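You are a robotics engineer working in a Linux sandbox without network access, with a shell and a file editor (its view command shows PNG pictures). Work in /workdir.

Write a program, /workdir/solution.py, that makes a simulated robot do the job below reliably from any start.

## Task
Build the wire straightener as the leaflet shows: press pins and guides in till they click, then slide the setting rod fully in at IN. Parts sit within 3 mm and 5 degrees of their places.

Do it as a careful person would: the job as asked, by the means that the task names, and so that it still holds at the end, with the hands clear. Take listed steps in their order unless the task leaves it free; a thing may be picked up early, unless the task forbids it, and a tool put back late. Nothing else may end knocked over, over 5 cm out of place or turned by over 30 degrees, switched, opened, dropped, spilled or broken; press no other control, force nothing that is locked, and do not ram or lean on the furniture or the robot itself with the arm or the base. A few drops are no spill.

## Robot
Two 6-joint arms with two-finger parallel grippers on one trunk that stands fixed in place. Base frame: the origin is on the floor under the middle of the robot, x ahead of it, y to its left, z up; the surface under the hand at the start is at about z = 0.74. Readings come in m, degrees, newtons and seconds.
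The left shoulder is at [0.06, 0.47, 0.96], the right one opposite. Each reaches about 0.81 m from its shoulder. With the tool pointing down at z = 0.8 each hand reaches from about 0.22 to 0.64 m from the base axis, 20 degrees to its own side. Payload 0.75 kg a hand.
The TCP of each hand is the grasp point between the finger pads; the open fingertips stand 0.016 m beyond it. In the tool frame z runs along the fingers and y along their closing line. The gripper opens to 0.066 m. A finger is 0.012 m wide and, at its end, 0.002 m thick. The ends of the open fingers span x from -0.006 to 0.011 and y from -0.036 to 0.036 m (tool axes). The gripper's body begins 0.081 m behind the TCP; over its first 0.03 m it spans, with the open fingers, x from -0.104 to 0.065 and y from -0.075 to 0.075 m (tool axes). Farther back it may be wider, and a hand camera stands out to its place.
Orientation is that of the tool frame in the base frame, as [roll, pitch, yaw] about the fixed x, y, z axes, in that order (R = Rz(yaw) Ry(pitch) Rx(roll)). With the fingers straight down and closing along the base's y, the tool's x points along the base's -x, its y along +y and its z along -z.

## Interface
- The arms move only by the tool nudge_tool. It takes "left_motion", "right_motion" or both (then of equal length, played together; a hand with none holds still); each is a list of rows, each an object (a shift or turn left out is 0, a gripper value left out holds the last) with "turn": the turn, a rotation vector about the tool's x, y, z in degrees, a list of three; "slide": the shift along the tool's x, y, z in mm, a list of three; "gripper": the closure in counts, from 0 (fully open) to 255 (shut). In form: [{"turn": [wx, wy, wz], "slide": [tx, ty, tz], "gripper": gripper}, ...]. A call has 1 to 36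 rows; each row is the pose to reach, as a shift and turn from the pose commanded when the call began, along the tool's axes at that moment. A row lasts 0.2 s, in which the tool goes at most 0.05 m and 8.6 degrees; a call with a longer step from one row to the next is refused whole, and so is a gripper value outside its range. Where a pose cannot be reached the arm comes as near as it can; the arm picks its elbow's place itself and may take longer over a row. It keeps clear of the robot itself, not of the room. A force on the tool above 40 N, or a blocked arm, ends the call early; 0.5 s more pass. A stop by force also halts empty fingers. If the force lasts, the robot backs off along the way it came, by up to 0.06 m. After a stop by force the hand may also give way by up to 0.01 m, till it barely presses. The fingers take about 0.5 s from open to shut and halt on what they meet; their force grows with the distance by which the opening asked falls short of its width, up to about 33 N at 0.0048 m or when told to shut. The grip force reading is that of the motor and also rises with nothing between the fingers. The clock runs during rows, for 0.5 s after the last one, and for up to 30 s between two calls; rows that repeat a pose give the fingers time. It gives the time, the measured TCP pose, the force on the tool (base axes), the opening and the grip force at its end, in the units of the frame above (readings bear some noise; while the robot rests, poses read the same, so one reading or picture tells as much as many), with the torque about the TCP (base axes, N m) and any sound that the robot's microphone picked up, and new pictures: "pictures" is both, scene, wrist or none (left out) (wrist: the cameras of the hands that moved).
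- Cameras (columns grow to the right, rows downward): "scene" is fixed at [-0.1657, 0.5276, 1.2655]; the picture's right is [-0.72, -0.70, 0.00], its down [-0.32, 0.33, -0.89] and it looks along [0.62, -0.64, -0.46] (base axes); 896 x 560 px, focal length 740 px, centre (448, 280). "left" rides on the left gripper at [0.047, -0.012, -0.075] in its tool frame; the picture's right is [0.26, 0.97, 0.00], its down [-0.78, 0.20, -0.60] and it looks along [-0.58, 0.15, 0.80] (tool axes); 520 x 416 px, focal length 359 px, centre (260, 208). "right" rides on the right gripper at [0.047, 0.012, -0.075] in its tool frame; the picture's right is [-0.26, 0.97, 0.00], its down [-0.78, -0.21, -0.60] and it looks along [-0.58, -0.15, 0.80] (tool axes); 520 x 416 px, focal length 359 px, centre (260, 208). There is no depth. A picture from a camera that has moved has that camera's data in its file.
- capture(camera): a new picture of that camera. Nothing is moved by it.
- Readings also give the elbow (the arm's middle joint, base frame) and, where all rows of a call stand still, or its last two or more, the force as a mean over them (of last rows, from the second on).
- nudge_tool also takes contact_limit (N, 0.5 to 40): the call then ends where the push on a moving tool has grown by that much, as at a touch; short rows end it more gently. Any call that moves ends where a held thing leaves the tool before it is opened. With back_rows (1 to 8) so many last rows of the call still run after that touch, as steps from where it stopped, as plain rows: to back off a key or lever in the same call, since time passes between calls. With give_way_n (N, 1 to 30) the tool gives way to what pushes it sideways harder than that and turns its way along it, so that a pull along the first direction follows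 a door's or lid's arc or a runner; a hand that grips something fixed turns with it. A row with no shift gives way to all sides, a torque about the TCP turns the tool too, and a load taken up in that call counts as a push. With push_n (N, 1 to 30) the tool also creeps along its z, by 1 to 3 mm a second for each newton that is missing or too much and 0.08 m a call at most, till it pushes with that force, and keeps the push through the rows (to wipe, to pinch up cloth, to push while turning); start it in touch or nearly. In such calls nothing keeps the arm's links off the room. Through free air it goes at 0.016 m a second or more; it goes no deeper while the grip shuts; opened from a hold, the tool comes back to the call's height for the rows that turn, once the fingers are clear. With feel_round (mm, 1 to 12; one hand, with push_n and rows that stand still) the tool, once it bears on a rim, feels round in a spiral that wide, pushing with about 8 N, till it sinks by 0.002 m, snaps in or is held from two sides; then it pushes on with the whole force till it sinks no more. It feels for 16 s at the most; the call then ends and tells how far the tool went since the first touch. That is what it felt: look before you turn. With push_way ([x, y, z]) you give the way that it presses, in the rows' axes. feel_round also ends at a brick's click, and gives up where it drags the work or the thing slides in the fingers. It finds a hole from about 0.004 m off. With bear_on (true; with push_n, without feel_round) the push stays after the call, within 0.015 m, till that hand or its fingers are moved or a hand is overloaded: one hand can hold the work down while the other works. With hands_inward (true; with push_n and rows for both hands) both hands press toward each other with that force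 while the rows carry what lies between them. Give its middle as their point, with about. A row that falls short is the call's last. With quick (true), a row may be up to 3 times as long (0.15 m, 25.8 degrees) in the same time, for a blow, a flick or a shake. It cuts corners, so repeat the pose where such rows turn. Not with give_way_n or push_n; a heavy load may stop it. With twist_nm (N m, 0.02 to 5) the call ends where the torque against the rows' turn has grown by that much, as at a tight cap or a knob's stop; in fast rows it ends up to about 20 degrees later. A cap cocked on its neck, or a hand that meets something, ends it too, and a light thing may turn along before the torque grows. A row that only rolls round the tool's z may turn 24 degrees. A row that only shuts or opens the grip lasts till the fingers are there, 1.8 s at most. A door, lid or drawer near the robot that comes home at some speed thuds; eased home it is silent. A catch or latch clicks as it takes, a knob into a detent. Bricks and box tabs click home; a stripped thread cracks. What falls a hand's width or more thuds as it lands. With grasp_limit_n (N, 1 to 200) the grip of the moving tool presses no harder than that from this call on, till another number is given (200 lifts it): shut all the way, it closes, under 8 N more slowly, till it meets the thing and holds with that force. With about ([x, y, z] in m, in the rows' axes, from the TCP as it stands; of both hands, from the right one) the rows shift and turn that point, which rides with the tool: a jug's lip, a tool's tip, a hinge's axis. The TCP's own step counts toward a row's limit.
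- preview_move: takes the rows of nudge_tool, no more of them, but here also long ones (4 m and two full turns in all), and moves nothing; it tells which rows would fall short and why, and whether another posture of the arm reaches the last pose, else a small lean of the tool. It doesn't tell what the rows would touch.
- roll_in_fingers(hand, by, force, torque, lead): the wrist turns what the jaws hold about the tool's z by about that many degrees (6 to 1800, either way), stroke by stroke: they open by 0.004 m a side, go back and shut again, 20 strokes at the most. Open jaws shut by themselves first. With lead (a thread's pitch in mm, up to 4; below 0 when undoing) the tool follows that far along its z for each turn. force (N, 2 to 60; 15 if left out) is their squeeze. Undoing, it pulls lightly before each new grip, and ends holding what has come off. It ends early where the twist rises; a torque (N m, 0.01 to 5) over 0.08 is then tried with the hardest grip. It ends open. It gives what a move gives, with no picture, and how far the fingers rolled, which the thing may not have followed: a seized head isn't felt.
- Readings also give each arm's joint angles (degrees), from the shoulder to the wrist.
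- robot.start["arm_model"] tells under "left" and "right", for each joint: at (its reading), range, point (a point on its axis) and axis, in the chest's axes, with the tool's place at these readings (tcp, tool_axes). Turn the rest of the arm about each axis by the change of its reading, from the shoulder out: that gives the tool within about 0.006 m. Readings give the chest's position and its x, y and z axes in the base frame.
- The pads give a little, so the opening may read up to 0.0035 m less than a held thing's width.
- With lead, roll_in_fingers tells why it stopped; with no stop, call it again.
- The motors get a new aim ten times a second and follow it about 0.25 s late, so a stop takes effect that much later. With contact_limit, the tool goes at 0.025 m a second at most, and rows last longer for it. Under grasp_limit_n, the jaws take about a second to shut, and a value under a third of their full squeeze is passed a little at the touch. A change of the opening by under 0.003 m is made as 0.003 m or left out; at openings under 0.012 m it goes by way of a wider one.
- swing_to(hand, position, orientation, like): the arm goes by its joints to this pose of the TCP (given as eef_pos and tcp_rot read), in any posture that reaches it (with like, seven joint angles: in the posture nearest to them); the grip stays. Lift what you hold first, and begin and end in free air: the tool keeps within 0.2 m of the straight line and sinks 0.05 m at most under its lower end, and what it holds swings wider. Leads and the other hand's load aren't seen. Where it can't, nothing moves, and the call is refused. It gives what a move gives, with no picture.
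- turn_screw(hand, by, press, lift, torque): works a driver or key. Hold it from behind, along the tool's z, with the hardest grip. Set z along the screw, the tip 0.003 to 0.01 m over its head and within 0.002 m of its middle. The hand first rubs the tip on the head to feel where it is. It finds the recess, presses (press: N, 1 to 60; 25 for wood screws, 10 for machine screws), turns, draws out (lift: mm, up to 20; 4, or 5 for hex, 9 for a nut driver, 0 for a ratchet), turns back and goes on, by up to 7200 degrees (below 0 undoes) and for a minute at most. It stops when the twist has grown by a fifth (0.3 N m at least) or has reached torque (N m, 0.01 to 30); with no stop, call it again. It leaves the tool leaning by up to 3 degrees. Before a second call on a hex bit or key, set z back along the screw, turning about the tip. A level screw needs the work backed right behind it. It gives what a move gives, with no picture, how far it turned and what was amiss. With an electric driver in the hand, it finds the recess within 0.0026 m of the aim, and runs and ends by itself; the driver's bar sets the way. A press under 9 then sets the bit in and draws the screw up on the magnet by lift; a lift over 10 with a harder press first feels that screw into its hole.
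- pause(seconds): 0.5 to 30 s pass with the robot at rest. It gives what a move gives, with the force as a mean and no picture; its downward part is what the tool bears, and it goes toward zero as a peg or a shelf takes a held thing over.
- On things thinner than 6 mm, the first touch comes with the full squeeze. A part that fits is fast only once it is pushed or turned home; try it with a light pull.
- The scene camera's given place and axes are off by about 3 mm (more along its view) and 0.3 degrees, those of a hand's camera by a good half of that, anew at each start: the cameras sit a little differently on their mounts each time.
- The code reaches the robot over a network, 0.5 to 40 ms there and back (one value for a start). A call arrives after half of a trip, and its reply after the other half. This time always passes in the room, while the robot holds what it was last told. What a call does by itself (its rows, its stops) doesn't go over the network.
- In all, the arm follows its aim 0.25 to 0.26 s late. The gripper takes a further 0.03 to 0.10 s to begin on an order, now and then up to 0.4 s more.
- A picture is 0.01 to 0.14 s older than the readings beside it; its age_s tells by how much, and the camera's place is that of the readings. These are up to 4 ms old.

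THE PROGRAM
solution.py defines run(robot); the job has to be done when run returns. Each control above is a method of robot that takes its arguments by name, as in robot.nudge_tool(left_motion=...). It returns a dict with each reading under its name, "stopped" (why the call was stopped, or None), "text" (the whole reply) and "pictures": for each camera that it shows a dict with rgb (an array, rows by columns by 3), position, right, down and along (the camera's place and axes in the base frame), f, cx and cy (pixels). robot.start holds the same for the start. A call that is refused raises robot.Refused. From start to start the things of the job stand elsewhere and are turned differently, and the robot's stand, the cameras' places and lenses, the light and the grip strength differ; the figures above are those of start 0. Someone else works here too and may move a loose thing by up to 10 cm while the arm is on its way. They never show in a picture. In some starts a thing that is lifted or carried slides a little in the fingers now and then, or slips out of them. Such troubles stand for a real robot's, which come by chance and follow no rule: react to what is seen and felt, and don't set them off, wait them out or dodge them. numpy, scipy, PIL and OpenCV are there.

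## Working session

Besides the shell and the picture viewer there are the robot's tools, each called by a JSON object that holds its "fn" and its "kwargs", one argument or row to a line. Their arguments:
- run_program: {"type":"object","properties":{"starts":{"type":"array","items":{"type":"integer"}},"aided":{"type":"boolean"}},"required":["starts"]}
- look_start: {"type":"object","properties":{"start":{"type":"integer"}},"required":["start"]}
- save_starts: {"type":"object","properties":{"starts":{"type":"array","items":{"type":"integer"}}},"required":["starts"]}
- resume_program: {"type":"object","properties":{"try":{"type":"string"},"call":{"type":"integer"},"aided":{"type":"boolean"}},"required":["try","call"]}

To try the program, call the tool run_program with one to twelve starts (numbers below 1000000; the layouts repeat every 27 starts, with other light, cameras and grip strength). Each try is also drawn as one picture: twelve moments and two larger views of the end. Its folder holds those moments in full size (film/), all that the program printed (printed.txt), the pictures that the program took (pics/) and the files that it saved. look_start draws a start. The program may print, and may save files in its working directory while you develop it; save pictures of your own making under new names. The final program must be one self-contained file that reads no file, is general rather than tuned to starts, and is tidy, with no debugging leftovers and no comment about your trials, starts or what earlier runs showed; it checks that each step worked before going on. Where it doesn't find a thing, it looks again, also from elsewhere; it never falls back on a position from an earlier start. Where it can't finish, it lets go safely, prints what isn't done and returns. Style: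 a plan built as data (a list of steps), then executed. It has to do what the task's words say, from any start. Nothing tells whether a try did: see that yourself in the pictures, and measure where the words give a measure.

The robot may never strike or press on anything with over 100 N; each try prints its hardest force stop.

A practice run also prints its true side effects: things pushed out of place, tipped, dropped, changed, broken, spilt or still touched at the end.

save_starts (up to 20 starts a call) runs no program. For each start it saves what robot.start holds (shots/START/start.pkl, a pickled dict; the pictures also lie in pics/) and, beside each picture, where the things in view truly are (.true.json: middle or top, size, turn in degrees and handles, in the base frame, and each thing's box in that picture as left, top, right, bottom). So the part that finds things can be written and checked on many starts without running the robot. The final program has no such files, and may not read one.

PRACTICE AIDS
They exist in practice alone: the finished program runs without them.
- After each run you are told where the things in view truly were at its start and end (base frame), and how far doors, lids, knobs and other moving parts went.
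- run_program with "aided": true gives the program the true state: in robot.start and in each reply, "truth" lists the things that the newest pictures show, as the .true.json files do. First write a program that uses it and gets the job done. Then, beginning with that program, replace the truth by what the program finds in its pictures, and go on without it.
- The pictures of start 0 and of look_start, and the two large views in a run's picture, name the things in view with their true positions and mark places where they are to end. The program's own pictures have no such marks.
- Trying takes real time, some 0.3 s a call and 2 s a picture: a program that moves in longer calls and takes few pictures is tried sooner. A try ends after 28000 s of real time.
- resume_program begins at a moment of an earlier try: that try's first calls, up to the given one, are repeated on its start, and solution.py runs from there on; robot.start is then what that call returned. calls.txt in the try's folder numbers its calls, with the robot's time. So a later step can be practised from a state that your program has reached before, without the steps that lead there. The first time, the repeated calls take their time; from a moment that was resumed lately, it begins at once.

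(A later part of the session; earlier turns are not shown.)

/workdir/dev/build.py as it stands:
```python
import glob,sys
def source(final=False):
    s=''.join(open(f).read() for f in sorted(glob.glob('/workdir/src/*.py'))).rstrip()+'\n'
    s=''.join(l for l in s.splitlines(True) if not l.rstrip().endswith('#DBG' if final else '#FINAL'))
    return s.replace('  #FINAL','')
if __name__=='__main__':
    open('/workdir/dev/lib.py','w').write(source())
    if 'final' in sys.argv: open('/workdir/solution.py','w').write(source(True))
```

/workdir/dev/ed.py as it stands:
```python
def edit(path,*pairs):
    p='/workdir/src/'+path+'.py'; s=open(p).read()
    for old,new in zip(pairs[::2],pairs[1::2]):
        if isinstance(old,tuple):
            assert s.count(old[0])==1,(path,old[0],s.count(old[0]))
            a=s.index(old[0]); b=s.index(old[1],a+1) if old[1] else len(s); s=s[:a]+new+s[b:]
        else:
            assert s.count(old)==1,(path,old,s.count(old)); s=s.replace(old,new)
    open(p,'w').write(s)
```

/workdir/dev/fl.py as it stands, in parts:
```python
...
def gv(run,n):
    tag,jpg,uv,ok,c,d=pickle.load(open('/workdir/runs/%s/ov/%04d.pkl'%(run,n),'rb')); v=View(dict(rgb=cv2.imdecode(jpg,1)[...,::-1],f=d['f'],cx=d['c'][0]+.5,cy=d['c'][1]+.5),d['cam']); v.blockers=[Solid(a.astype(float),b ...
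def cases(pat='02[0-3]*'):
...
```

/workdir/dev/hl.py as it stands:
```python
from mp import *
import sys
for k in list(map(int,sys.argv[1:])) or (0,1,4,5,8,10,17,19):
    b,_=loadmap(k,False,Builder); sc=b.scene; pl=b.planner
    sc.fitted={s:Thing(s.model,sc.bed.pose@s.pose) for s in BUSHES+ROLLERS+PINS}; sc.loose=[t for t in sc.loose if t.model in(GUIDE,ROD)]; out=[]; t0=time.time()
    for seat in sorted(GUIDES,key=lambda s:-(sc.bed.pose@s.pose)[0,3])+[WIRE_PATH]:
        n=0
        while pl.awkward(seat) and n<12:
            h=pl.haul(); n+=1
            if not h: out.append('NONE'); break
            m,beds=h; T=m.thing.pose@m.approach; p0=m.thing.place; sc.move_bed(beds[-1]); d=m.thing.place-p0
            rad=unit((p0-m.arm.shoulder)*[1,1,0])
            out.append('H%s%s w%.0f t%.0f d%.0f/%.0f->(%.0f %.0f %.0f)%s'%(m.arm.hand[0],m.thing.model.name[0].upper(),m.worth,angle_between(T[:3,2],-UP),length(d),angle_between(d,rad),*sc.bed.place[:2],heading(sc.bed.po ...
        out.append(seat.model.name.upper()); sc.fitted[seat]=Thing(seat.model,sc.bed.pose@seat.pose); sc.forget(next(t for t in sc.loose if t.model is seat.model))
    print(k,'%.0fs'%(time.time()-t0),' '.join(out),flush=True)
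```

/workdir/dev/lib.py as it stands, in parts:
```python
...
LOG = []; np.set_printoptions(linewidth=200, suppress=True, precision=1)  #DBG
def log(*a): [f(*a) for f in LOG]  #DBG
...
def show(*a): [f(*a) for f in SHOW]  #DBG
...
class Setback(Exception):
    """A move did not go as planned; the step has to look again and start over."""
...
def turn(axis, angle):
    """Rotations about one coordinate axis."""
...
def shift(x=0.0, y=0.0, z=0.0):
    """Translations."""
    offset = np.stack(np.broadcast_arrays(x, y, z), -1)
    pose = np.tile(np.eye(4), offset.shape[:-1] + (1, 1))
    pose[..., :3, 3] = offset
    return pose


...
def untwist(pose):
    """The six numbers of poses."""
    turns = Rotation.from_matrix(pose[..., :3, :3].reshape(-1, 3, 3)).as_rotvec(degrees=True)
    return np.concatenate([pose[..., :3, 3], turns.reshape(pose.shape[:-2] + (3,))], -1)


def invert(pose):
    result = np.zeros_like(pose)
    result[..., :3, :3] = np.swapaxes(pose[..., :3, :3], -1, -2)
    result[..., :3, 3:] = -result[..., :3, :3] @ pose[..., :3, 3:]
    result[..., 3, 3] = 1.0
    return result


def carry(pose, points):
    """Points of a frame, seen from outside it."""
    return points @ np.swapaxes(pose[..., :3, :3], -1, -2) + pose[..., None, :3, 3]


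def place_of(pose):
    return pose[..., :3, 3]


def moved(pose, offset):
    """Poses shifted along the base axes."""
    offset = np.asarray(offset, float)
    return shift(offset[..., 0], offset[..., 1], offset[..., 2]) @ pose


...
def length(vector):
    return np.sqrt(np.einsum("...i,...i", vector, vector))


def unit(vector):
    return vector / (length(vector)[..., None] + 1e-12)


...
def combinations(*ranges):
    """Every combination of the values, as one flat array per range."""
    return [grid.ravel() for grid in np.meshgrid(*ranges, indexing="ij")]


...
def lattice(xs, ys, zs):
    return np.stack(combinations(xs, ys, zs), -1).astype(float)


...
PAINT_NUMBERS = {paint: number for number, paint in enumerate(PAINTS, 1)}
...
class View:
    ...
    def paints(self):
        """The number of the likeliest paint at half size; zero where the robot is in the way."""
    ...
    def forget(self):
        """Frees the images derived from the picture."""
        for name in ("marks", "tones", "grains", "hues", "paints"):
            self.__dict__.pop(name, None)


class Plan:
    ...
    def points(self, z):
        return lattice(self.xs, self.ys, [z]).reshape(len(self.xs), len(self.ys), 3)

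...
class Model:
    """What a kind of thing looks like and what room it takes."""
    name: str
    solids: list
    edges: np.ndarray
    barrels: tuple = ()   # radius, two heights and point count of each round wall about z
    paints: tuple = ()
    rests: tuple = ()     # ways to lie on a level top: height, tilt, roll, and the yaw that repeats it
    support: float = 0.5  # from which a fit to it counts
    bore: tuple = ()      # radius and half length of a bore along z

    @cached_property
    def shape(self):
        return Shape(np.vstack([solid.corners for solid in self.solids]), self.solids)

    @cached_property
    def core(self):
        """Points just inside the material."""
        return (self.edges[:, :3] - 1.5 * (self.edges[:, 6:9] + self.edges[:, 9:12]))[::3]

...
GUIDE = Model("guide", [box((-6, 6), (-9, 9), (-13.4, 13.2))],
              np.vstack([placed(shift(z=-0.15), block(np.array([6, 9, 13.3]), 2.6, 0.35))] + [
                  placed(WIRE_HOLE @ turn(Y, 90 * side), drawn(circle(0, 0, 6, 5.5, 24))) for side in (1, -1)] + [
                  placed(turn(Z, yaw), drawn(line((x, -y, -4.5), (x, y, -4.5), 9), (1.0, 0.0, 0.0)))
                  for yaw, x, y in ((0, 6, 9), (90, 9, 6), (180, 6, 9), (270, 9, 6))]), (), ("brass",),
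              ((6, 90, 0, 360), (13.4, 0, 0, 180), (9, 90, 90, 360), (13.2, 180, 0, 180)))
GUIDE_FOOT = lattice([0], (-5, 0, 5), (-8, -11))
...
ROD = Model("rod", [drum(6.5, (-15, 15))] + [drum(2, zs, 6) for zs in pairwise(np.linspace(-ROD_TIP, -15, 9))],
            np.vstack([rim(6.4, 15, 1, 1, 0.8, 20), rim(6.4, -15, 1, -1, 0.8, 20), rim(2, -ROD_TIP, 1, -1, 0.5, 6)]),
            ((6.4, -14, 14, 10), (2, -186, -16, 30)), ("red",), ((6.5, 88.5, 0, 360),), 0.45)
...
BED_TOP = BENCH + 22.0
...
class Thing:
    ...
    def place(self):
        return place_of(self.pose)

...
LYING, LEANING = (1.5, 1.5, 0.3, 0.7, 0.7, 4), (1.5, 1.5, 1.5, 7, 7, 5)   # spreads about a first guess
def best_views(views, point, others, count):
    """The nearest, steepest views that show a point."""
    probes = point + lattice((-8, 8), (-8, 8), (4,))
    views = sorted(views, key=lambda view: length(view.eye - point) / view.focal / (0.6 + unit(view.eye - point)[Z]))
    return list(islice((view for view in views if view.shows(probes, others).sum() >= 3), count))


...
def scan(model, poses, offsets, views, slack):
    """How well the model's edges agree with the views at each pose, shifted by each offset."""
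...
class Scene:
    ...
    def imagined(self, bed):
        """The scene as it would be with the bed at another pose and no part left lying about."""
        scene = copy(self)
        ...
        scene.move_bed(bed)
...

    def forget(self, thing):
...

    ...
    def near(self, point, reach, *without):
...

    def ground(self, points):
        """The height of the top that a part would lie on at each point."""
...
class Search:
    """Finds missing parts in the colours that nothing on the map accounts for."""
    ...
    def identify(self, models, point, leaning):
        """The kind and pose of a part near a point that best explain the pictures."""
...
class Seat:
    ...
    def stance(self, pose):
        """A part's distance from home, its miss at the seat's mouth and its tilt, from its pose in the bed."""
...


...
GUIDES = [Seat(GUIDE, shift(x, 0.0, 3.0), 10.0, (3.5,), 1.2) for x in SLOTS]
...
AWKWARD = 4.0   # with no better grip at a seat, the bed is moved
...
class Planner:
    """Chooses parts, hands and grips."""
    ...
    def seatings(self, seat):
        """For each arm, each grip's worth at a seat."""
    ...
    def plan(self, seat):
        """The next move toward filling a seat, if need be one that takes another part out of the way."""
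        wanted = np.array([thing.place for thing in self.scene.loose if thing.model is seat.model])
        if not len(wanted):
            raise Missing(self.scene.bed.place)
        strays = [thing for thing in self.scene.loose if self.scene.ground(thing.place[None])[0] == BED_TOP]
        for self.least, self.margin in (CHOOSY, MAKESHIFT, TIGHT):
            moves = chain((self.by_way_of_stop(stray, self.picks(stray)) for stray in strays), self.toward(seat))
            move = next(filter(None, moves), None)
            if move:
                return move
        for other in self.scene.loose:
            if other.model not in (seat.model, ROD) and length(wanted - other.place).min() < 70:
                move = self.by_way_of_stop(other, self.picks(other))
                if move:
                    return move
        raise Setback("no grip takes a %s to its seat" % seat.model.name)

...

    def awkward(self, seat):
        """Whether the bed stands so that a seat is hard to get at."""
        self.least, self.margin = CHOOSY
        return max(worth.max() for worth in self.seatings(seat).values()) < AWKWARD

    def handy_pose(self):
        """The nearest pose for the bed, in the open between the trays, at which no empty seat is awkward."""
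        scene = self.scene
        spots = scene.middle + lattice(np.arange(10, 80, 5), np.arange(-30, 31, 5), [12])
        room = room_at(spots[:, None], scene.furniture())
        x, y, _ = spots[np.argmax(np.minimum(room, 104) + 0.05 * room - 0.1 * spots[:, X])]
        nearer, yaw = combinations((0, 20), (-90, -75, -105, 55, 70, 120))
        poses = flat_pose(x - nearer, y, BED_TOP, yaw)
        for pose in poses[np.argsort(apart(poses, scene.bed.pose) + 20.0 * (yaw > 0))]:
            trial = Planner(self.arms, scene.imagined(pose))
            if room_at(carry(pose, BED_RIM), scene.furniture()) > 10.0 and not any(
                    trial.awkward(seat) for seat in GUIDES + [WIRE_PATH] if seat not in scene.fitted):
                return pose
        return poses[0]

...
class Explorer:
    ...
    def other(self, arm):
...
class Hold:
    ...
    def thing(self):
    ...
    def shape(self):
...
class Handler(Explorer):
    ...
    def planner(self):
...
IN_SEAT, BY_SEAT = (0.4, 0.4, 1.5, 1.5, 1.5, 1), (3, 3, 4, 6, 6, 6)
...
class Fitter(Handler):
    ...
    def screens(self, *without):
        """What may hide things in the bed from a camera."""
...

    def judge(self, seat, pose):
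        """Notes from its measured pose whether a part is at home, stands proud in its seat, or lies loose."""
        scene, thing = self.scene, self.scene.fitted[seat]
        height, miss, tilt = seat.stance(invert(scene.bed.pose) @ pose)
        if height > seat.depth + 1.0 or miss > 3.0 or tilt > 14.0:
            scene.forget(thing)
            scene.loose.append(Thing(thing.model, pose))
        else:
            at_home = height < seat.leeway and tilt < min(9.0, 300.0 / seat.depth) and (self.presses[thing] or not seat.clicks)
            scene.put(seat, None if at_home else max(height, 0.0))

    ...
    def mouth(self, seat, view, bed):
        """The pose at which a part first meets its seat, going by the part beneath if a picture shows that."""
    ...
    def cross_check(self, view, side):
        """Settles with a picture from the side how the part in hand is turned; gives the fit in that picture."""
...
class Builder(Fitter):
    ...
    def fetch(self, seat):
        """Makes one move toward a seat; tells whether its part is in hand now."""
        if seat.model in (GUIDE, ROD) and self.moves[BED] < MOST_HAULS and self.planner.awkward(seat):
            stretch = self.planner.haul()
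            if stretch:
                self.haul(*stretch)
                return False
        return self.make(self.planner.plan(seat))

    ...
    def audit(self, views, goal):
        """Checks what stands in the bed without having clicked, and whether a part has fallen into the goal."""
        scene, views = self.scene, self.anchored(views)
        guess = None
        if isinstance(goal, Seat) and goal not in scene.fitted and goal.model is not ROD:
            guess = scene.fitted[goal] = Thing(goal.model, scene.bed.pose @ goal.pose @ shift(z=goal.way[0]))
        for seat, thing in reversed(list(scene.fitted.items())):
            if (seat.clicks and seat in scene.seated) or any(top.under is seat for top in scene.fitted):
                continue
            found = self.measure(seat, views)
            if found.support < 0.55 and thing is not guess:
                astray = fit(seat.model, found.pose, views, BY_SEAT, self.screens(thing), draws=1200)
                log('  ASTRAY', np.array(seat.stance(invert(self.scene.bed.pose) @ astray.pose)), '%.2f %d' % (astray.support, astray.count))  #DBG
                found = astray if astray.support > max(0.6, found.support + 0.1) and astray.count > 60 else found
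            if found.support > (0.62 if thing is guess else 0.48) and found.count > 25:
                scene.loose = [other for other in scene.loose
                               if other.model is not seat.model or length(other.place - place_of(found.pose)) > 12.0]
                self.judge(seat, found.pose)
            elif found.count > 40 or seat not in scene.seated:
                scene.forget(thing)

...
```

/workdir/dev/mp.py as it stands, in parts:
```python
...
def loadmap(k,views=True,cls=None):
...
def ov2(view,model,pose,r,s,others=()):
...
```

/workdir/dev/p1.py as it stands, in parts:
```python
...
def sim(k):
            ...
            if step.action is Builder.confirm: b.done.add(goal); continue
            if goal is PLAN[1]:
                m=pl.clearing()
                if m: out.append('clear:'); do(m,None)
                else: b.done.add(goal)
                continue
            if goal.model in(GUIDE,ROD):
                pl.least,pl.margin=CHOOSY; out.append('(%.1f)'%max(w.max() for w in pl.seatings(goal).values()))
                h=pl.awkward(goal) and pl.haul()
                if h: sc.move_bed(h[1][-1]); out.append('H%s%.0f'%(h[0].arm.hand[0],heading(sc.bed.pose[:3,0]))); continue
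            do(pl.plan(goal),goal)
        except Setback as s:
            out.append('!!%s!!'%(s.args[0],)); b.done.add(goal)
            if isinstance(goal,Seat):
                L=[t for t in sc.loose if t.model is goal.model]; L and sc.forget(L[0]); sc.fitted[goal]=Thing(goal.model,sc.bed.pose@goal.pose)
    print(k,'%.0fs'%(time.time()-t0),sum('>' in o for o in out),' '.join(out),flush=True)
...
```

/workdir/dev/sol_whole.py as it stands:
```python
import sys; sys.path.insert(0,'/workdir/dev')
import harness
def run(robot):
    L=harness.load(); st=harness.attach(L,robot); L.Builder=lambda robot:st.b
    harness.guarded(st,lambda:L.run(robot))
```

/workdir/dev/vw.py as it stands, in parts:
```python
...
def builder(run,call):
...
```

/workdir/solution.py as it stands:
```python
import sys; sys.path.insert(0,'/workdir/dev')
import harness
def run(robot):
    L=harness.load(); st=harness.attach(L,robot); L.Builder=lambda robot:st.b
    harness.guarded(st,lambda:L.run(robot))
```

View /workdir/dbg/a.png

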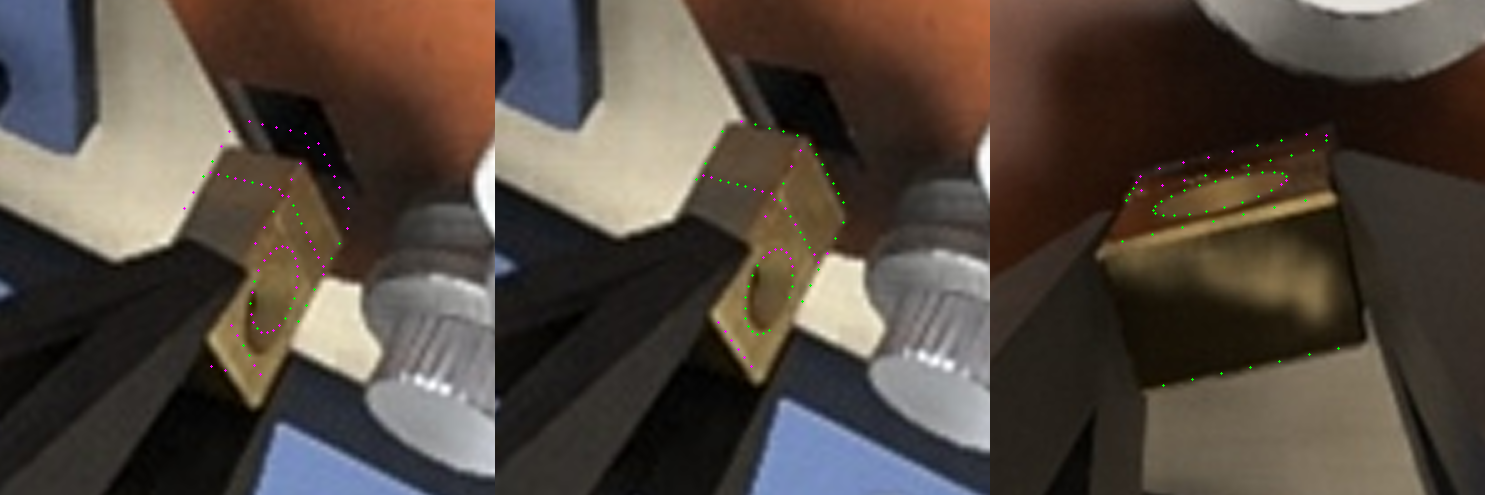

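```bash
cd /workdir/dev; export OMP_NUM_THREADS=1 OPENBLAS_NUM_THREADS=1; python - <<'E'
from ed import edit
edit('m_work',('    def cross_check(self','    def sight_entry'),'''    def cross_check(self, view, side):
        """Settles with a picture from the side how the part in hand is turned; gives the fit in that picture."""
        hold, tool = self.hold, self.hold.arm.tool()
        model, pose = hold.part.model, hold.thing.pose
        others = self.scene.near(hold.thing.place, 200.0)
        ends = [fit(model, pose @ turn(X, flip), [side], (1.5, 1.5, 1.5, 0.8, 2, 0.8), others, tool, 600)
                for flip in ((0, 180) if model is GUIDE else (0,))]
        merits = [found.merit - 0.25 * length(place_of(found.pose - pose)) for found in ends]
        if merits[-1] > merits[0] + 0.8:
            show('flip', [side], model, ends[-1].pose, others)  #DBG
            hold.part.pose, self.aimed = hold.part.pose @ turn(X, 180), []
            raise Setback("the guide is held upside down")
        pivot, angles = tool @ shift(*hold.part.place), np.arange(-15.0, 15.1, 3.0)
        guesses = pivot @ turn(Y, angles) @ invert(pivot) @ pose
        own = [fit(model, guess, [view], (1.5, 0.6, 2, 0.6, 0.1, 0.6), (), tool, 60) for guess in guesses]
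        seen = [fit(model, guess, [side], (1, 1, 1, 0.8, 0.1, 0.8), others, tool, 60)
                for guess in moved(guesses, place_of(ends[0].pose - pose))]
        scores = np.convolve(np.pad(compared(own) + compared(seen), 1, constant_values=-1.0), [0.25, 0.5, 0.25], "valid")
        best = np.argmax(scores - 0.004 * abs(angles) - 0.02 * (angles != 0))
        log('  cross', angles[best], (100 * scores).astype(int), place_of(seen[best].pose - own[best].pose), '%.2f %d %.2f %d' % (own[best].support, own[best].count, seen[best].support, seen[best].count))  #DBG
        show('side', [side], model, seen[best].pose, others)  #DBG
        if own[best].support > 0.45:
            hold.part.pose = invert(tool) @ own[best].pose
        return seen[best]

''',
'''        if way[Z] < 2.2:
''','''        if way[Z] < -8.0:
            raise Setback("something is in the way of the %s" % seat.model.name)
        if way[Z] < 2.2:
''',
'if sunk > min(0.6 * seat.depth, 3.4):','if sunk > seat.bite:')
edit('e_models','''def fit(model, pose, views,''','''def compared(fits):
    """Scores of rival fits; edges that only some of them have in view speak neither for nor against the others."""
    supports, counts = np.array([(found.support, found.count) for found in fits]).T
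    return (supports - 0.5) * counts / max(counts.max(), 1)


def fit(model, pose, views,''')
edit('i_grips','''    way: tuple ''','''    bite: float           # how far it has to sink from there to be caught
    way: tuple ''',
'4.0, (0.0,), 2.2)','4.0, 2.4, (0.0,), 2.2)','16.0, (2.0,)','16.0, 3.4, (2.0,)','30.0, (9.0,)','30.0, 3.4, (9.0,)','10.0, (3.5,)','10.0, 5.0, (3.5,)','178.0, (42.0,','178.0, 6.0, (42.0,')
edit('m_work','if left < seat.depth - 6.0 and','if left < seat.depth - seat.bite and')
E
python build.py; cat > fl3.py <<'E'
from fl import *
lib.LOG.append(lambda *a:print(run,n,a[1],*a[3:]) if a[1]!=0 else 0)
for run,n,b,own,side in cases():
    try: b.cross_check(own,side)
    except Setback as s: print(run,n,s)
E
python fl3.py;  for f in ../runs/02[0-3]*/log.txt; do awk -v f=$f '/^MOVE/{g=($2=="guide")} g&&/^  cross/&&$2!=0{print substr(f,9,12),$2,$(NF-3),$(NF-2),$(NF-1),$NF}' $f; done | tr '\n' ';'
```

```text
021_start13 250 3.0 [-2.15  0.17  2.92] 0.77 59 0.77 80
021_start13 254 3.0 [-1.6   1.07  2.78] 0.81 59 0.74 79
021_start25 273 3.0 [-0.05 -2.66  0.76] 0.84 38 0.70 38
021_start25 290 the guide is held upside down
021_start25 293 the guide is held upside down
021_start25 296 the guide is held upside down
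021_start25 299 the guide is held upside down
021_start25 302 the guide is held upside down
021_start25 305 the guide is held upside down
021_start25 308 the guide is held upside down
021_start25 311 the guide is held upside down
021_start25 314 the guide is held upside down
022_start22 248 -3.0 [1.45 0.18 0.23] 0.74 35 0.66 49
022_start22 252 -6.0 [-0.34  0.28 -0.02] 0.76 32 0.50 27
022_start23 232 -3.0 [ 0.21  1.96 -2.55] 0.69 59 0.67 92
022_start26 255 3.0 [-0.71  0.4   3.36] 0.73 66 0.70 76
022_start31 281 3.0 [-2.23 -1.29  0.83] 0.78 59 0.54 91
023_start108 246 3.0 [-1.09  0.09  1.57] 0.80 30 0.75 76
023_start118 249 the guide is held upside down
023_start118 339 -3.0 [0.57 0.49 1.44] 0.99 11 0.69 37
023_start125 269 3.0 [-0.43  1.4   1.63] 0.69 66 0.68 74
021_start13/ 3.00 0.83 59 0.81 79;021_start25/ -3.00 0.90 14 0.35 65;021_start25/ 3.00 0.83 16 0.28 63;022_start15/ -3.00 0.73 57 0.70 97;022_start18/ 3.00 0.71 61 0.69 86;022_start21/ 3.00 0.78 59 0.62 96;022_start23/ -3.00 0.70 59 0.70 94;022_start23/ 3.00 0.69 67 0.81 78;022_start26/ 3.00 0.71 66 0.69 69;022_start31/ 3.00 0.79 59 0.57 92;023_start108 6.00 0.81 30 0.73 75;023_start108 3.00 1.00 14 0.60 97;023_start109 -9.00 0.98 14 0.45 77;023_start110 -3.00 0.85 59 0.64 89;023_start118 -3.00 0.79 24 0.64 48;023_start118 3.00 0.82 59 0.62 93;023_start118 3.00 0.71 67 0.60 93;023_start118 3.00 0.85 59 0.57 89;023_start118 -3.00 0.99 10 0.63 38;023_start118 3.00 0.90 12 0.72 30;023_start125 3.00 0.74 66 0.66 74;
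```

```bash
cd /workdir/dev; export OMP_NUM_THREADS=1 OPENBLAS_NUM_THREADS=1; cat > st.py <<'E'
from fl import *
rows=[]
for run,call,ns,slot in (('023_start109',1139,(276,277,278),1),('023_start118',794,(259,260,261),0)):
    b=builder(run,call); sc=b.scene; V=[gv(run,n) for n in ns]
    for v in V: v.tint=b.tints[b.arms[v.d['hand']=='right']]
    old=[t for t in sc.loose if t.model is GUIDE and length(t.place-sc.bed.place)<120][0]; sc.forget(old)
    seat=GUIDES[slot]; P=sc.bed.pose@seat.pose; others=sc.near(place_of(P),70.)
    print(run,'old',untwist(invert(P)@old.pose))
    t=time.time(); S=Search(sc,V,place_of(P),60.,.7); m,f=S.identify([GUIDE],place_of(P)+7*UP,True); print(f.support,f.count,untwist(invert(P)@f.pose),time.time()-t)
    rows.append(np.hstack([ov2(v,GUIDE,p,50,3,others)[:295,:295,::-1] for p in (old.pose,f.pose) for v in V]))
cv2.imwrite('../dbg/a.png',np.vstack(rows))
E
python st.py
```

```text
023_start109 old [ 6.35 -0.36  2.14  0.27 72.56  0.55]
0.5265336127954816 130 [   9.15   -1.28   12.58   42.71    8.11 -166.32] 1.442251443862915
023_start118 old [   0.18    2.36   -3.83    0.91   63.1  -167.02]
0.31860895571244685 250 [ 4.51 -8.89 14.   23.59 27.58  7.32] 1.620140552520752
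```

View /workdir/dbg/a.png

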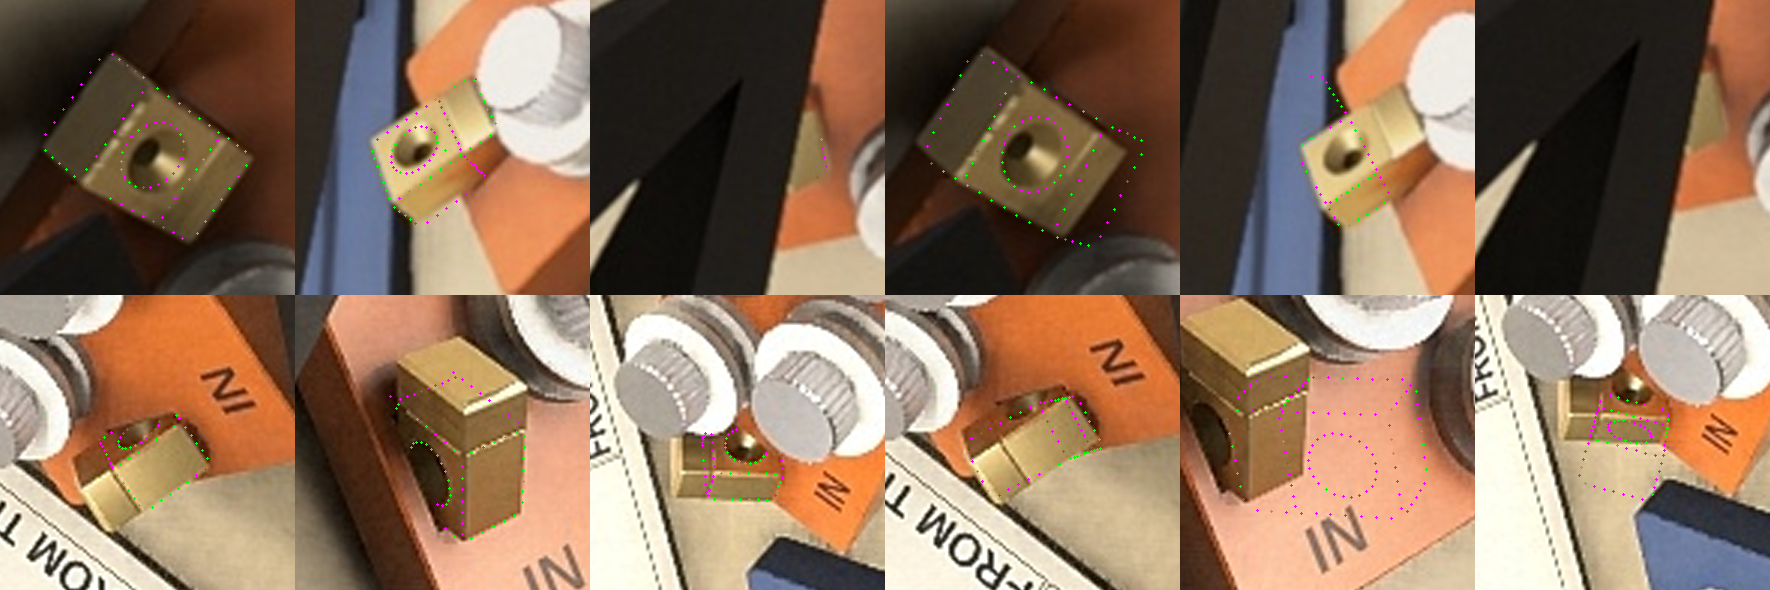

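```bash
cd /workdir/dev; export OMP_NUM_THREADS=1 OPENBLAS_NUM_THREADS=1; python - <<'E'
from ed import edit
edit('m_work','''    def judge(self, seat, pose):''','''    def astray(self, seat, views):
        """Looks in anchored pictures for a seat's part leaning in or on the seat's mouth, with either end down."""
        model, others = seat.model, self.screens(self.scene.fitted[seat])
        sole = shift(z=model.shape.points[:, Z].min())
        tilt, lean, flip = combinations(np.arange(8, 81, 14), np.arange(0, 360, 30), (0, 180) if model is GUIDE else (0,))
        poses = (self.scene.bed.pose @ seat.pose @ shift(z=seat.depth) @ sole
                 @ turn(Z, lean) @ turn(Y, tilt) @ turn(Z, -lean) @ invert(sole) @ turn(X, flip))
        offsets = lattice(*[np.arange(-8.0, 8.1, 2.0)] * 2, np.arange(-min(seat.depth, 16.0), 5.0, 2.0))
        scores = scan(model, poses, offsets, views, 1.5)
        found = max((fit(model, moved(poses[k], offsets[scores[k].argmax()]), views, LEANING, others, draws=300)
                     for k in np.argsort(-scores.max(1))[:8]), key=lambda found: found.merit)
        log('  ASTRAY', np.array(seat.stance(invert(self.scene.bed.pose) @ found.pose)), '%.2f %d' % (found.support, found.count))  #DBG
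        show('astray', views, model, found.pose, others)  #DBG
        return found

    def judge(self, seat, pose):''')
E
python build.py; cat > st.py <<'E'
from fl import *
rows=[]
for run,call,ns,slot in (('023_start109',1139,(276,277,278),1),('023_start118',794,(259,260,261),0)):
    b=builder(run,call); sc=b.scene; V=[gv(run,n) for n in ns]
    for v in V: v.tint=b.tints[b.arms[v.d['hand']=='right']]
    old=[t for t in sc.loose if t.model is GUIDE and length(t.place-sc.bed.place)<120][0]; sc.forget(old)
    seat=GUIDES[slot]; P=sc.bed.pose@seat.pose; others=sc.near(place_of(P),70.); sc.fitted[seat]=Thing(GUIDE,P)
    t=time.time(); f=b.astray(seat,V); print(f.support,f.count,untwist(invert(P)@f.pose),time.time()-t)
    rows.append(np.hstack([ov2(v,GUIDE,p,50,5,others)[:495,:495,::-1] for p in (f.pose,) for v in V]))
cv2.imwrite('../dbg/a.png',np.vstack(rows))
E
python st.py; grep -h ASTRAY -B4 ../runs/0[12]*/log.txt | grep -E "CHECK|ASTRAY" | sed -E 's/ +/ /g' | paste - - | head -40
```

```text
0.7147109970933893 170 [ 5.83 -0.14  2.9   0.47 68.6  -0.61] 2.6424922943115234
0.6747121686174784 237 [  0.02   2.86   2.03 129.98   2.49  -0.52] 1.4828388690948486
 CHECK guide [3.2 1.5 3. ] 0.38 270 3	 ASTRAY [ 6.2 5.4 10.5] 0.37 195
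 CHECK pin [-0.4 4.5 0. ] 0.00 0 0	 ASTRAY [-0.4 4.5 0. ] 0.00 0
 CHECK roller [-0.5 2.4 0. ] 0.00 0 0	 ASTRAY [-0.5 2.4 0. ] 0.00 0
 CHECK roller [-0.5 2.4 0. ] 0.00 0 0	 ASTRAY [-0.5 2.4 0. ] 0.00 0
 CHECK roller [-0.5 4.5 0. ] 0.00 0 0	 ASTRAY [-0.5 4.5 0. ] 0.00 0
 CHECK pin [4.3 1.7 0. ] 0.00 0 0	 ASTRAY [4.3 1.7 0. ] 0.00 0
 CHECK roller [1. 2.7 0. ] 0.00 0 0	 ASTRAY [1. 2.7 0. ] 0.00 0
 CHECK roller [1. 1.7 0. ] 0.00 0 0	 ASTRAY [1. 1.7 0. ] 0.00 0
 CHECK pin [-0.7 3.2 0. ] 0.00 0 0	 ASTRAY [-0.7 3.2 0. ] 0.00 0
 CHECK roller [-0.9 6.8 0. ] 0.00 0 0	 ASTRAY [-0.9 6.8 0. ] 0.00 0
 CHECK roller [-0.9 3.2 0. ] 0.00 0 0	 ASTRAY [-0.9 3.2 0. ] 0.00 0
 CHECK roller [1. 2.4 0. ] 0.00 0 0	 ASTRAY [1. 2.4 0. ] 0.00 0
 CHECK roller [1. 1.4 0. ] 0.00 0 0	 ASTRAY [1. 1.4 0. ] 0.00 0
 CHECK roller [1. 3.1 0. ] 0.00 0 0	 ASTRAY [1. 3.1 0. ] 0.00 0
 CHECK bush [0.8 2.1 0. ] 0.00 0 0	 ASTRAY [0.8 2.1 0. ] 0.00 0
 CHECK bush [0.8 1.6 0. ] 0.00 0 0	 ASTRAY [0.8 1.6 0. ] 0.00 0
 CHECK bush [0.8 2.4 0. ] 0.00 0 0	 ASTRAY [0.8 2.4 0. ] 0.00 0
 CHECK pin [-3.1 2. 6.2] 0.34 88 3	 ASTRAY [-4.4 10.4 17.5] 0.44 114
 CHECK roller [5.8 2.3 3.2] 0.37 225 3	 ASTRAY [4. 3.6 1.8] 0.44 225
 CHECK roller [-0.6 2.7 5. ] 0.29 169 3	 ASTRAY [1.3 4.4 1.7] 0.43 195
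 CHECK bush [7.4 0.8 0.2] 0.26 199 3	 ASTRAY [5.1 1. 9.9] 0.34 198
 CHECK bush [5.7 0.2 1.2] 0.24 177 3	 ASTRAY [10.5 4.6 20.1] 0.35 175
 CHECK guide [ -5.8 0.5 179.1] 0.35 86 3	 ASTRAY [ -7.3 0.5 163.4] 0.54 79
 CHECK pin [12.6 0.7 5.3] 0.22 150 3	 ASTRAY [11.5 4.2 15.4] 0.64 148
 CHECK roller [4.2 1.7 2. ] 0.53 181 3	 ASTRAY [ 3.4 3.1 12.7] 0.67 185
 CHECK guide [-5. 0.2 1.9] 0.33 157 3	 ASTRAY [-6.9 1.2 18.3] 0.40 137
```

View /workdir/dbg/a.png

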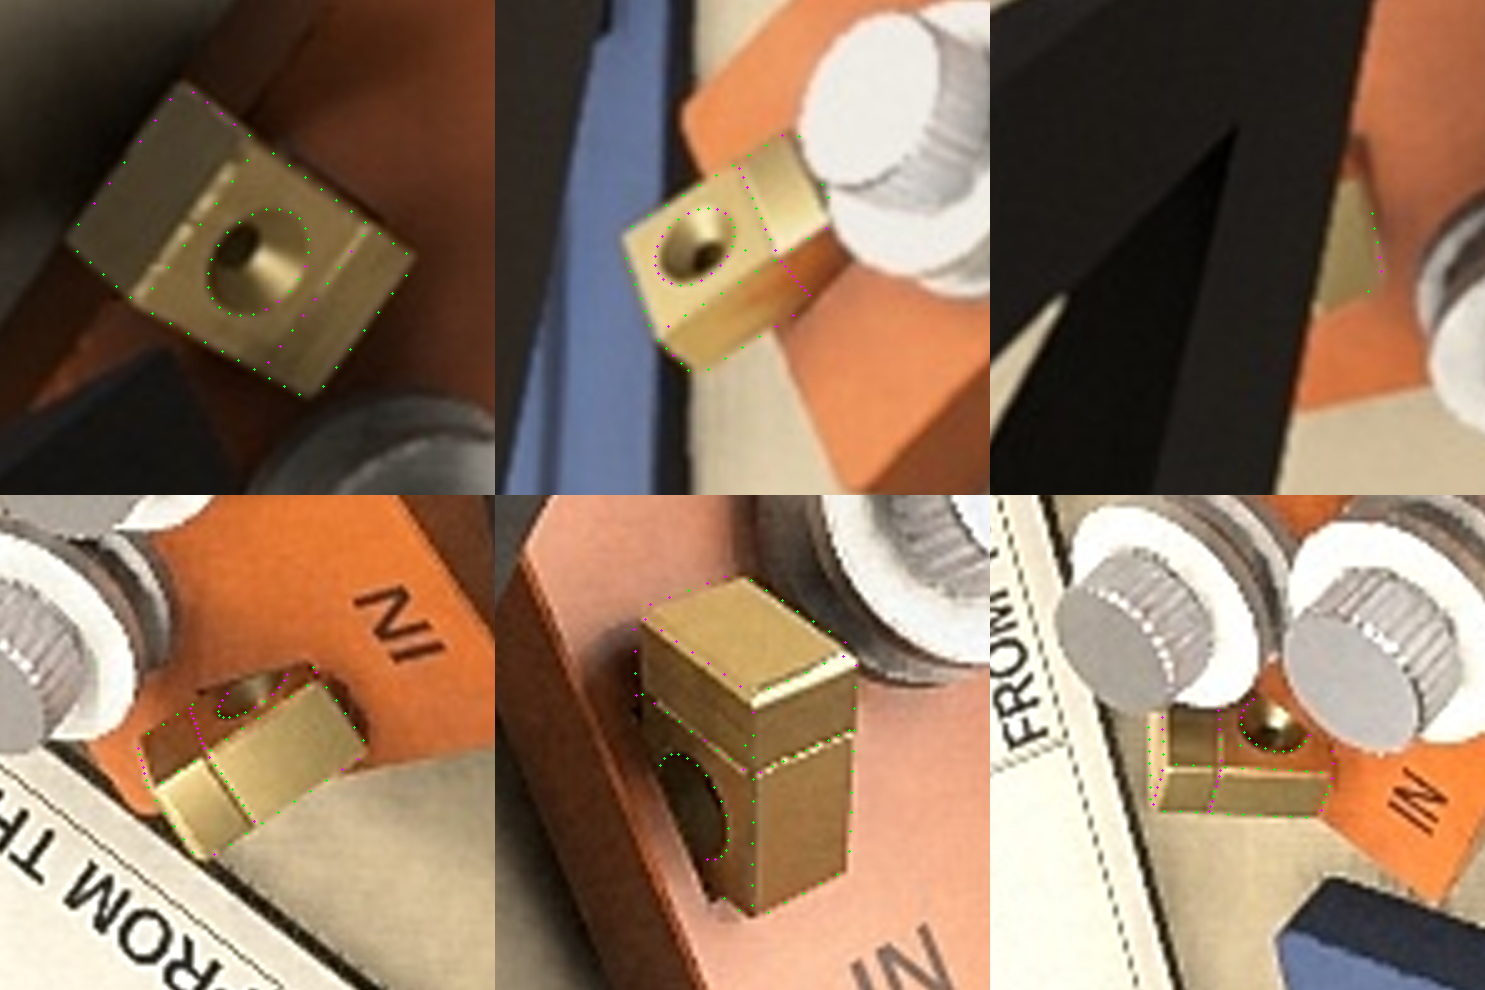

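```bash
cd /workdir/dev; export OMP_NUM_THREADS=1 OPENBLAS_NUM_THREADS=1; python - <<'E'
from ed import edit
edit('z_run','''            if found.support < 0.55 and thing is not guess:
                astray = fit(seat.model, found.pose, views, BY_SEAT, self.screens(thing), draws=1200)
                log('  ASTRAY', np.array(seat.stance(invert(self.scene.bed.pose) @ astray.pose)), '%.2f %d' % (astray.support, astray.count))  #DBG
''','''            if views and found.support < 0.55 and (thing is not guess or seat.model is GUIDE):
                astray = self.astray(seat, views, found.pose)
''','self.planner.awkward(seat):','self.planner.awkward(seat, self.scene.bed.pose):')
edit('m_work',('    def astray(self','    def judge('),'''    def astray(self, seat, views, pose):
        """Looks in anchored pictures for a seat's part about a pose, and leaning in or on the seat's mouth."""
        model, others = seat.model, self.screens(self.scene.fitted[seat])
        fits = [fit(model, pose, views, BY_SEAT, others, draws=1200)]
        if model is not ROD:
            tilt, lean, flip = combinations(np.arange(8, 81, 14), np.arange(0, 360, 30), model.ends)
            sole = shift(z=model.shape.points[:, Z].min())
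            poses = (self.scene.bed.pose @ seat.pose @ shift(z=seat.depth) @ sole
                     @ turn(Z, lean) @ turn(Y, tilt) @ turn(Z, -lean) @ invert(sole) @ turn(X, flip))
            offsets = lattice(*[np.arange(-8.0, 8.1, 2.0)] * 2, np.arange(-min(seat.depth, 16.0), 5.0, 2.0))
            scores = scan(model, poses, offsets, views, 1.5)
            fits += [fit(model, moved(poses[k], offsets[scores[k].argmax()]), views, LEANING, others, draws=300)
                     for k in np.argsort(-scores.max(1))[:8]]
        found = max(fits, key=lambda found: found.merit)
        log('  ASTRAY', np.array(seat.stance(invert(self.scene.bed.pose) @ found.pose)), '%.2f %d' % (found.support, found.count))  #DBG
        show('astray', views, model, found.pose, others)  #DBG
        return found

''','for flip in ((0, 180) if model is GUIDE else (0,))]','for flip in model.ends]')
edit('e_models','''    bore: tuple = ()      # radius and half length of a bore along z
''','''    bore: tuple = ()      # radius and half length of a bore along z
    ends: tuple = (0,)    # turns about x that change little of its looks
''','''(13.2, 180, 0, 180)))''','''(13.2, 180, 0, 180)), ends=(0, 180))''')
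edit('i_grips',('    def awkward(self, seat):','    def handy_pose'),'''    def awkward(self, seat, bed):
        """Whether a seat is hard to get at with the bed at a pose, even with no part lying about."""
        trial = Planner(self.arms, self.scene.imagined(bed))
        trial.shunned = self.shunned
        return max(worth.max() for worth in trial.seatings(seat).values()) < AWKWARD

''','''            trial = Planner(self.arms, scene.imagined(pose))
''','','trial.awkward(seat) for','self.awkward(seat, pose) for',
'''        strays = [thing for thing in self.scene.loose if self.scene.ground(thing.place[None])[0] == BED_TOP]
''','''        strays = [thing for thing in self.scene.loose if thing.place[Z] > BED_TOP
                  and BED_TOP in self.scene.ground(carry(thing.pose, thing.model.core))]
''','''            if other.model not in (seat.model, ROD) and length(wanted - other.place).min() < 70:
''','''            by_seat = length(place_of(self.scene.bed.pose @ seat.pose) - other.place) < 70
            by_part = other.model is not seat.model and length(wanted - other.place).min() < 70
            if other.model is not ROD and (by_seat or by_part):
''')
E
python build.py; sed -i 's/pl.awkward(seat)/pl.awkward(seat,sc.bed.pose)/' hl.py; sed -i 's/pl.awkward(goal)/pl.awkward(goal,sc.bed.pose)/' p1.py; cat > up.py <<'E'
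from mp import *
for run in ('023_start118','023_start109','022_start19','020_start6'):
    b,V=loadmap('/workdir/runs/%s/map.pkl'%run,True,Builder); sc=b.scene
    t=[t for t in sc.loose if t.model is GUIDE and abs(t.pose[2,2])>.9][0]; others=sc.near(t.place,70.,t); vs=best_views(V,t.place,others,5); ims=[]
    for fl in (0,180):
        f=fit(GUIDE,t.pose@turn(X,fl),vs,LYING,others,draws=120); print(run,'up' if f.pose[2,2]>0 else 'down','%.2f %d %.1f'%(f.support,f.count,f.merit),[round(abs(unit(v.eye-t.place)@f.pose[:3,0]),2) for v in vs])
    if '118' in run: cv2.imwrite('../dbg/a.png',np.hstack([ov2(v,GUIDE,f.pose,28,6,others)[:330,:330,::-1] for v in vs]))
E
python up.py
```

```text
023_start118 down 0.59 433 6.0 [np.float64(0.11), np.float64(0.5), np.float64(0.05), np.float64(0.43), np.float64(0.29)]
023_start118 up 0.60 433 6.3 [np.float64(0.13), np.float64(0.49), np.float64(0.03), np.float64(0.41), np.float64(0.27)]
023_start109 up 0.65 368 6.8 [np.float64(0.13), np.float64(0.44), np.float64(0.62), np.float64(0.09), np.float64(0.44)]
023_start109 down 0.60 392 5.9 [np.float64(0.1), np.float64(0.46), np.float64(0.64), np.float64(0.06), np.float64(0.47)]
022_start19 up 0.71 383 8.1 [np.float64(0.02), np.float64(0.35), np.float64(0.01), np.float64(0.61), np.float64(0.51)]
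022_start19 down 0.60 392 5.9 [np.float64(0.01), np.float64(0.35), np.float64(0.01), np.float64(0.61), np.float64(0.51)]
020_start6 up 0.59 372 5.6 [np.float64(0.07), np.float64(0.0), np.float64(0.37), np.float64(0.47), np.float64(0.48)]
020_start6 down 0.52 372 4.3 [np.float64(0.07), np.float64(0.0), np.float64(0.37), np.float64(0.47), np.float64(0.49)]
```

View /workdir/dbg/a.png

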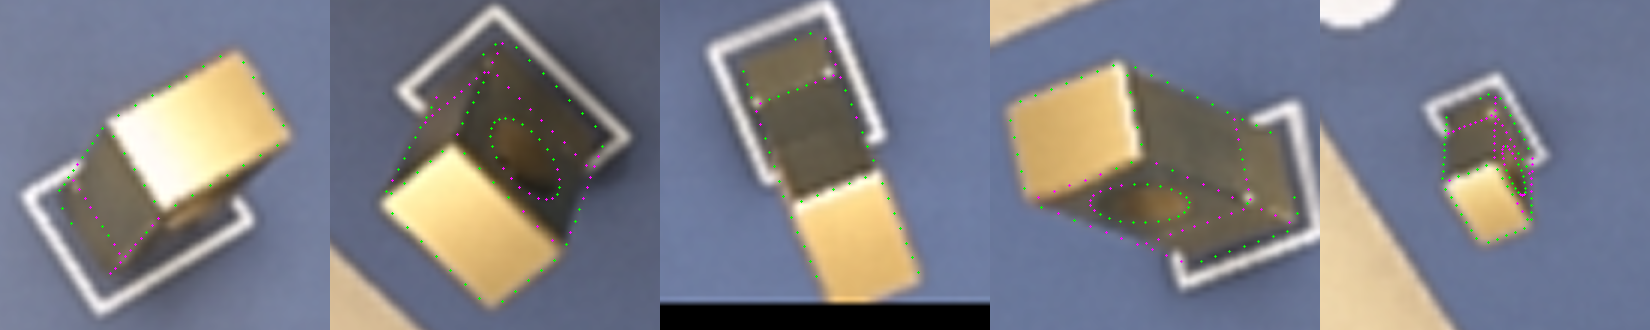

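```bash
cd /workdir/dev; export OMP_NUM_THREADS=1 OPENBLAS_NUM_THREADS=1; python - <<'E'
from ed import edit
edit('e_models','''        return found.merit + 3.0 * (paints.count(PAINT_NUMBERS["brass"]) + 1) / (len(paints) + 2)
''','''        brass = (paints.count(PAINT_NUMBERS["brass"]) + 1) / (len(paints) + 2)
        return found.merit + 3.0 * brass + 0.6 * found.pose[Z, Z]   # it seldom stands on its head
''')
E
python build.py; python hl.py 0; cmp ../solution.py sol_whole.py; ls ../runs/023_start108
```

```text
0 4s HlR w6 t25 d65/122->(549 20 -28) HlP w4 t45 d65/80->(526 -13 -56) GUIDE GUIDE ROD
calls.pkl
calls.txt
film
film.png
lib.py
log.txt
map.pkl
ov
pics
points.pkl
printed.txt
solution.py
```

{"fn": "resume_program", "kwargs": {
  "try": "023_start108",
  "call": 706
}}

```text
start 108: the program ran to its end; ended at 1728 s after 435 calls; force stops 0; side effects: none; picture: runs/024_start108/film.png
truly, at the start (base frame, m): orange straightener bed middle [0.548, -0.02, 0.751], turned -1.0 degrees; long bronze bush middle [0.346, -0.147, 0.75], turned 4.0 degrees; white grooved roller middle [0.316, 0.092, 0.747], turned -154.0 degrees; long bronze bush middle [0.566, 0.197, 0.766], turned -163.0 degrees; white grooved roller middle [0.384, 0.281, 0.747], turned -119.0 degrees; long bronze bush middle [0.54, 0.111, 0.75], turned -98.0 degrees; white grooved roller middle [0.378, 0.198, 0.763], turned 83.0 degrees; long bronze bush middle [0.359, 0.097, 0.748], turned -2.0 degrees; white grooved roller middle [0.584, 0.088, 0.747], turned 86.0 degrees; long bronze bush middle [0.573, -0.092, 0.75], turned 128.0 degrees; white grooved roller middle [0.518, 0.213, 0.763], turned -71.0 degrees; red-handled setting rod middle [0.404,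 -0.005, 0.77], turned -177.0 degrees; steel axle pin middle [0.335, -0.104, 0.749], turned -87.0 degrees; steel axle pin middle [0.308, -0.212, 0.749], turned -178.0 degrees; steel axle pin middle [0.45, -0.164, 0.764], turned 50.0 degrees; steel axle pin middle [0.418, -0.311, 0.749], turned 28.0 degrees
truly, at the end (base frame, m): orange straightener bed middle [0.536, -0.017, 0.751], turned -51.0 degrees; long bronze bush middle [0.55, -0.006, 0.768], turned 14.0 degrees; white grooved roller middle [0.538, -0.048, 0.769], turned 45.0 degrees; white grooved roller middle [0.55, -0.006, 0.769], turned 130.0 degrees; white grooved roller middle [0.581, -0.045, 0.769], turned -175.0 degrees; long bronze bush middle [0.507, -0.008, 0.768], turned -144.0 degrees; white grooved roller middle [0.519, 0.033, 0.769], turned -68.0 degrees; white grooved roller middle [0.507, -0.008, 0.769], turned -116.0 degrees; red-handled setting rod middle [0.529, -0.008, 0.769], turned -141.0 degrees; steel axle pin middle [0.55, -0.006, 0.768], turned 78.0 degrees; steel axle pin middle [0.581, -0.045, 0.768], turned 166.0 degrees; steel axle pin middle [0.538, -0.047, 0.768], turned -120.0 degrees; steel axle pin middle [0.519, 0.033, 0.768], turned -157.0 degrees; steel axle pin middle [0.507, -0.008, 0.769], turned 67.0 degrees; brass wire guide middle [0.586, -0.079, 0.765], turned 129.0 degrees; brass wire guide middle [0.487, 0.045, 0.765], turned -51.0 degrees
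The wire straightener is built.
```

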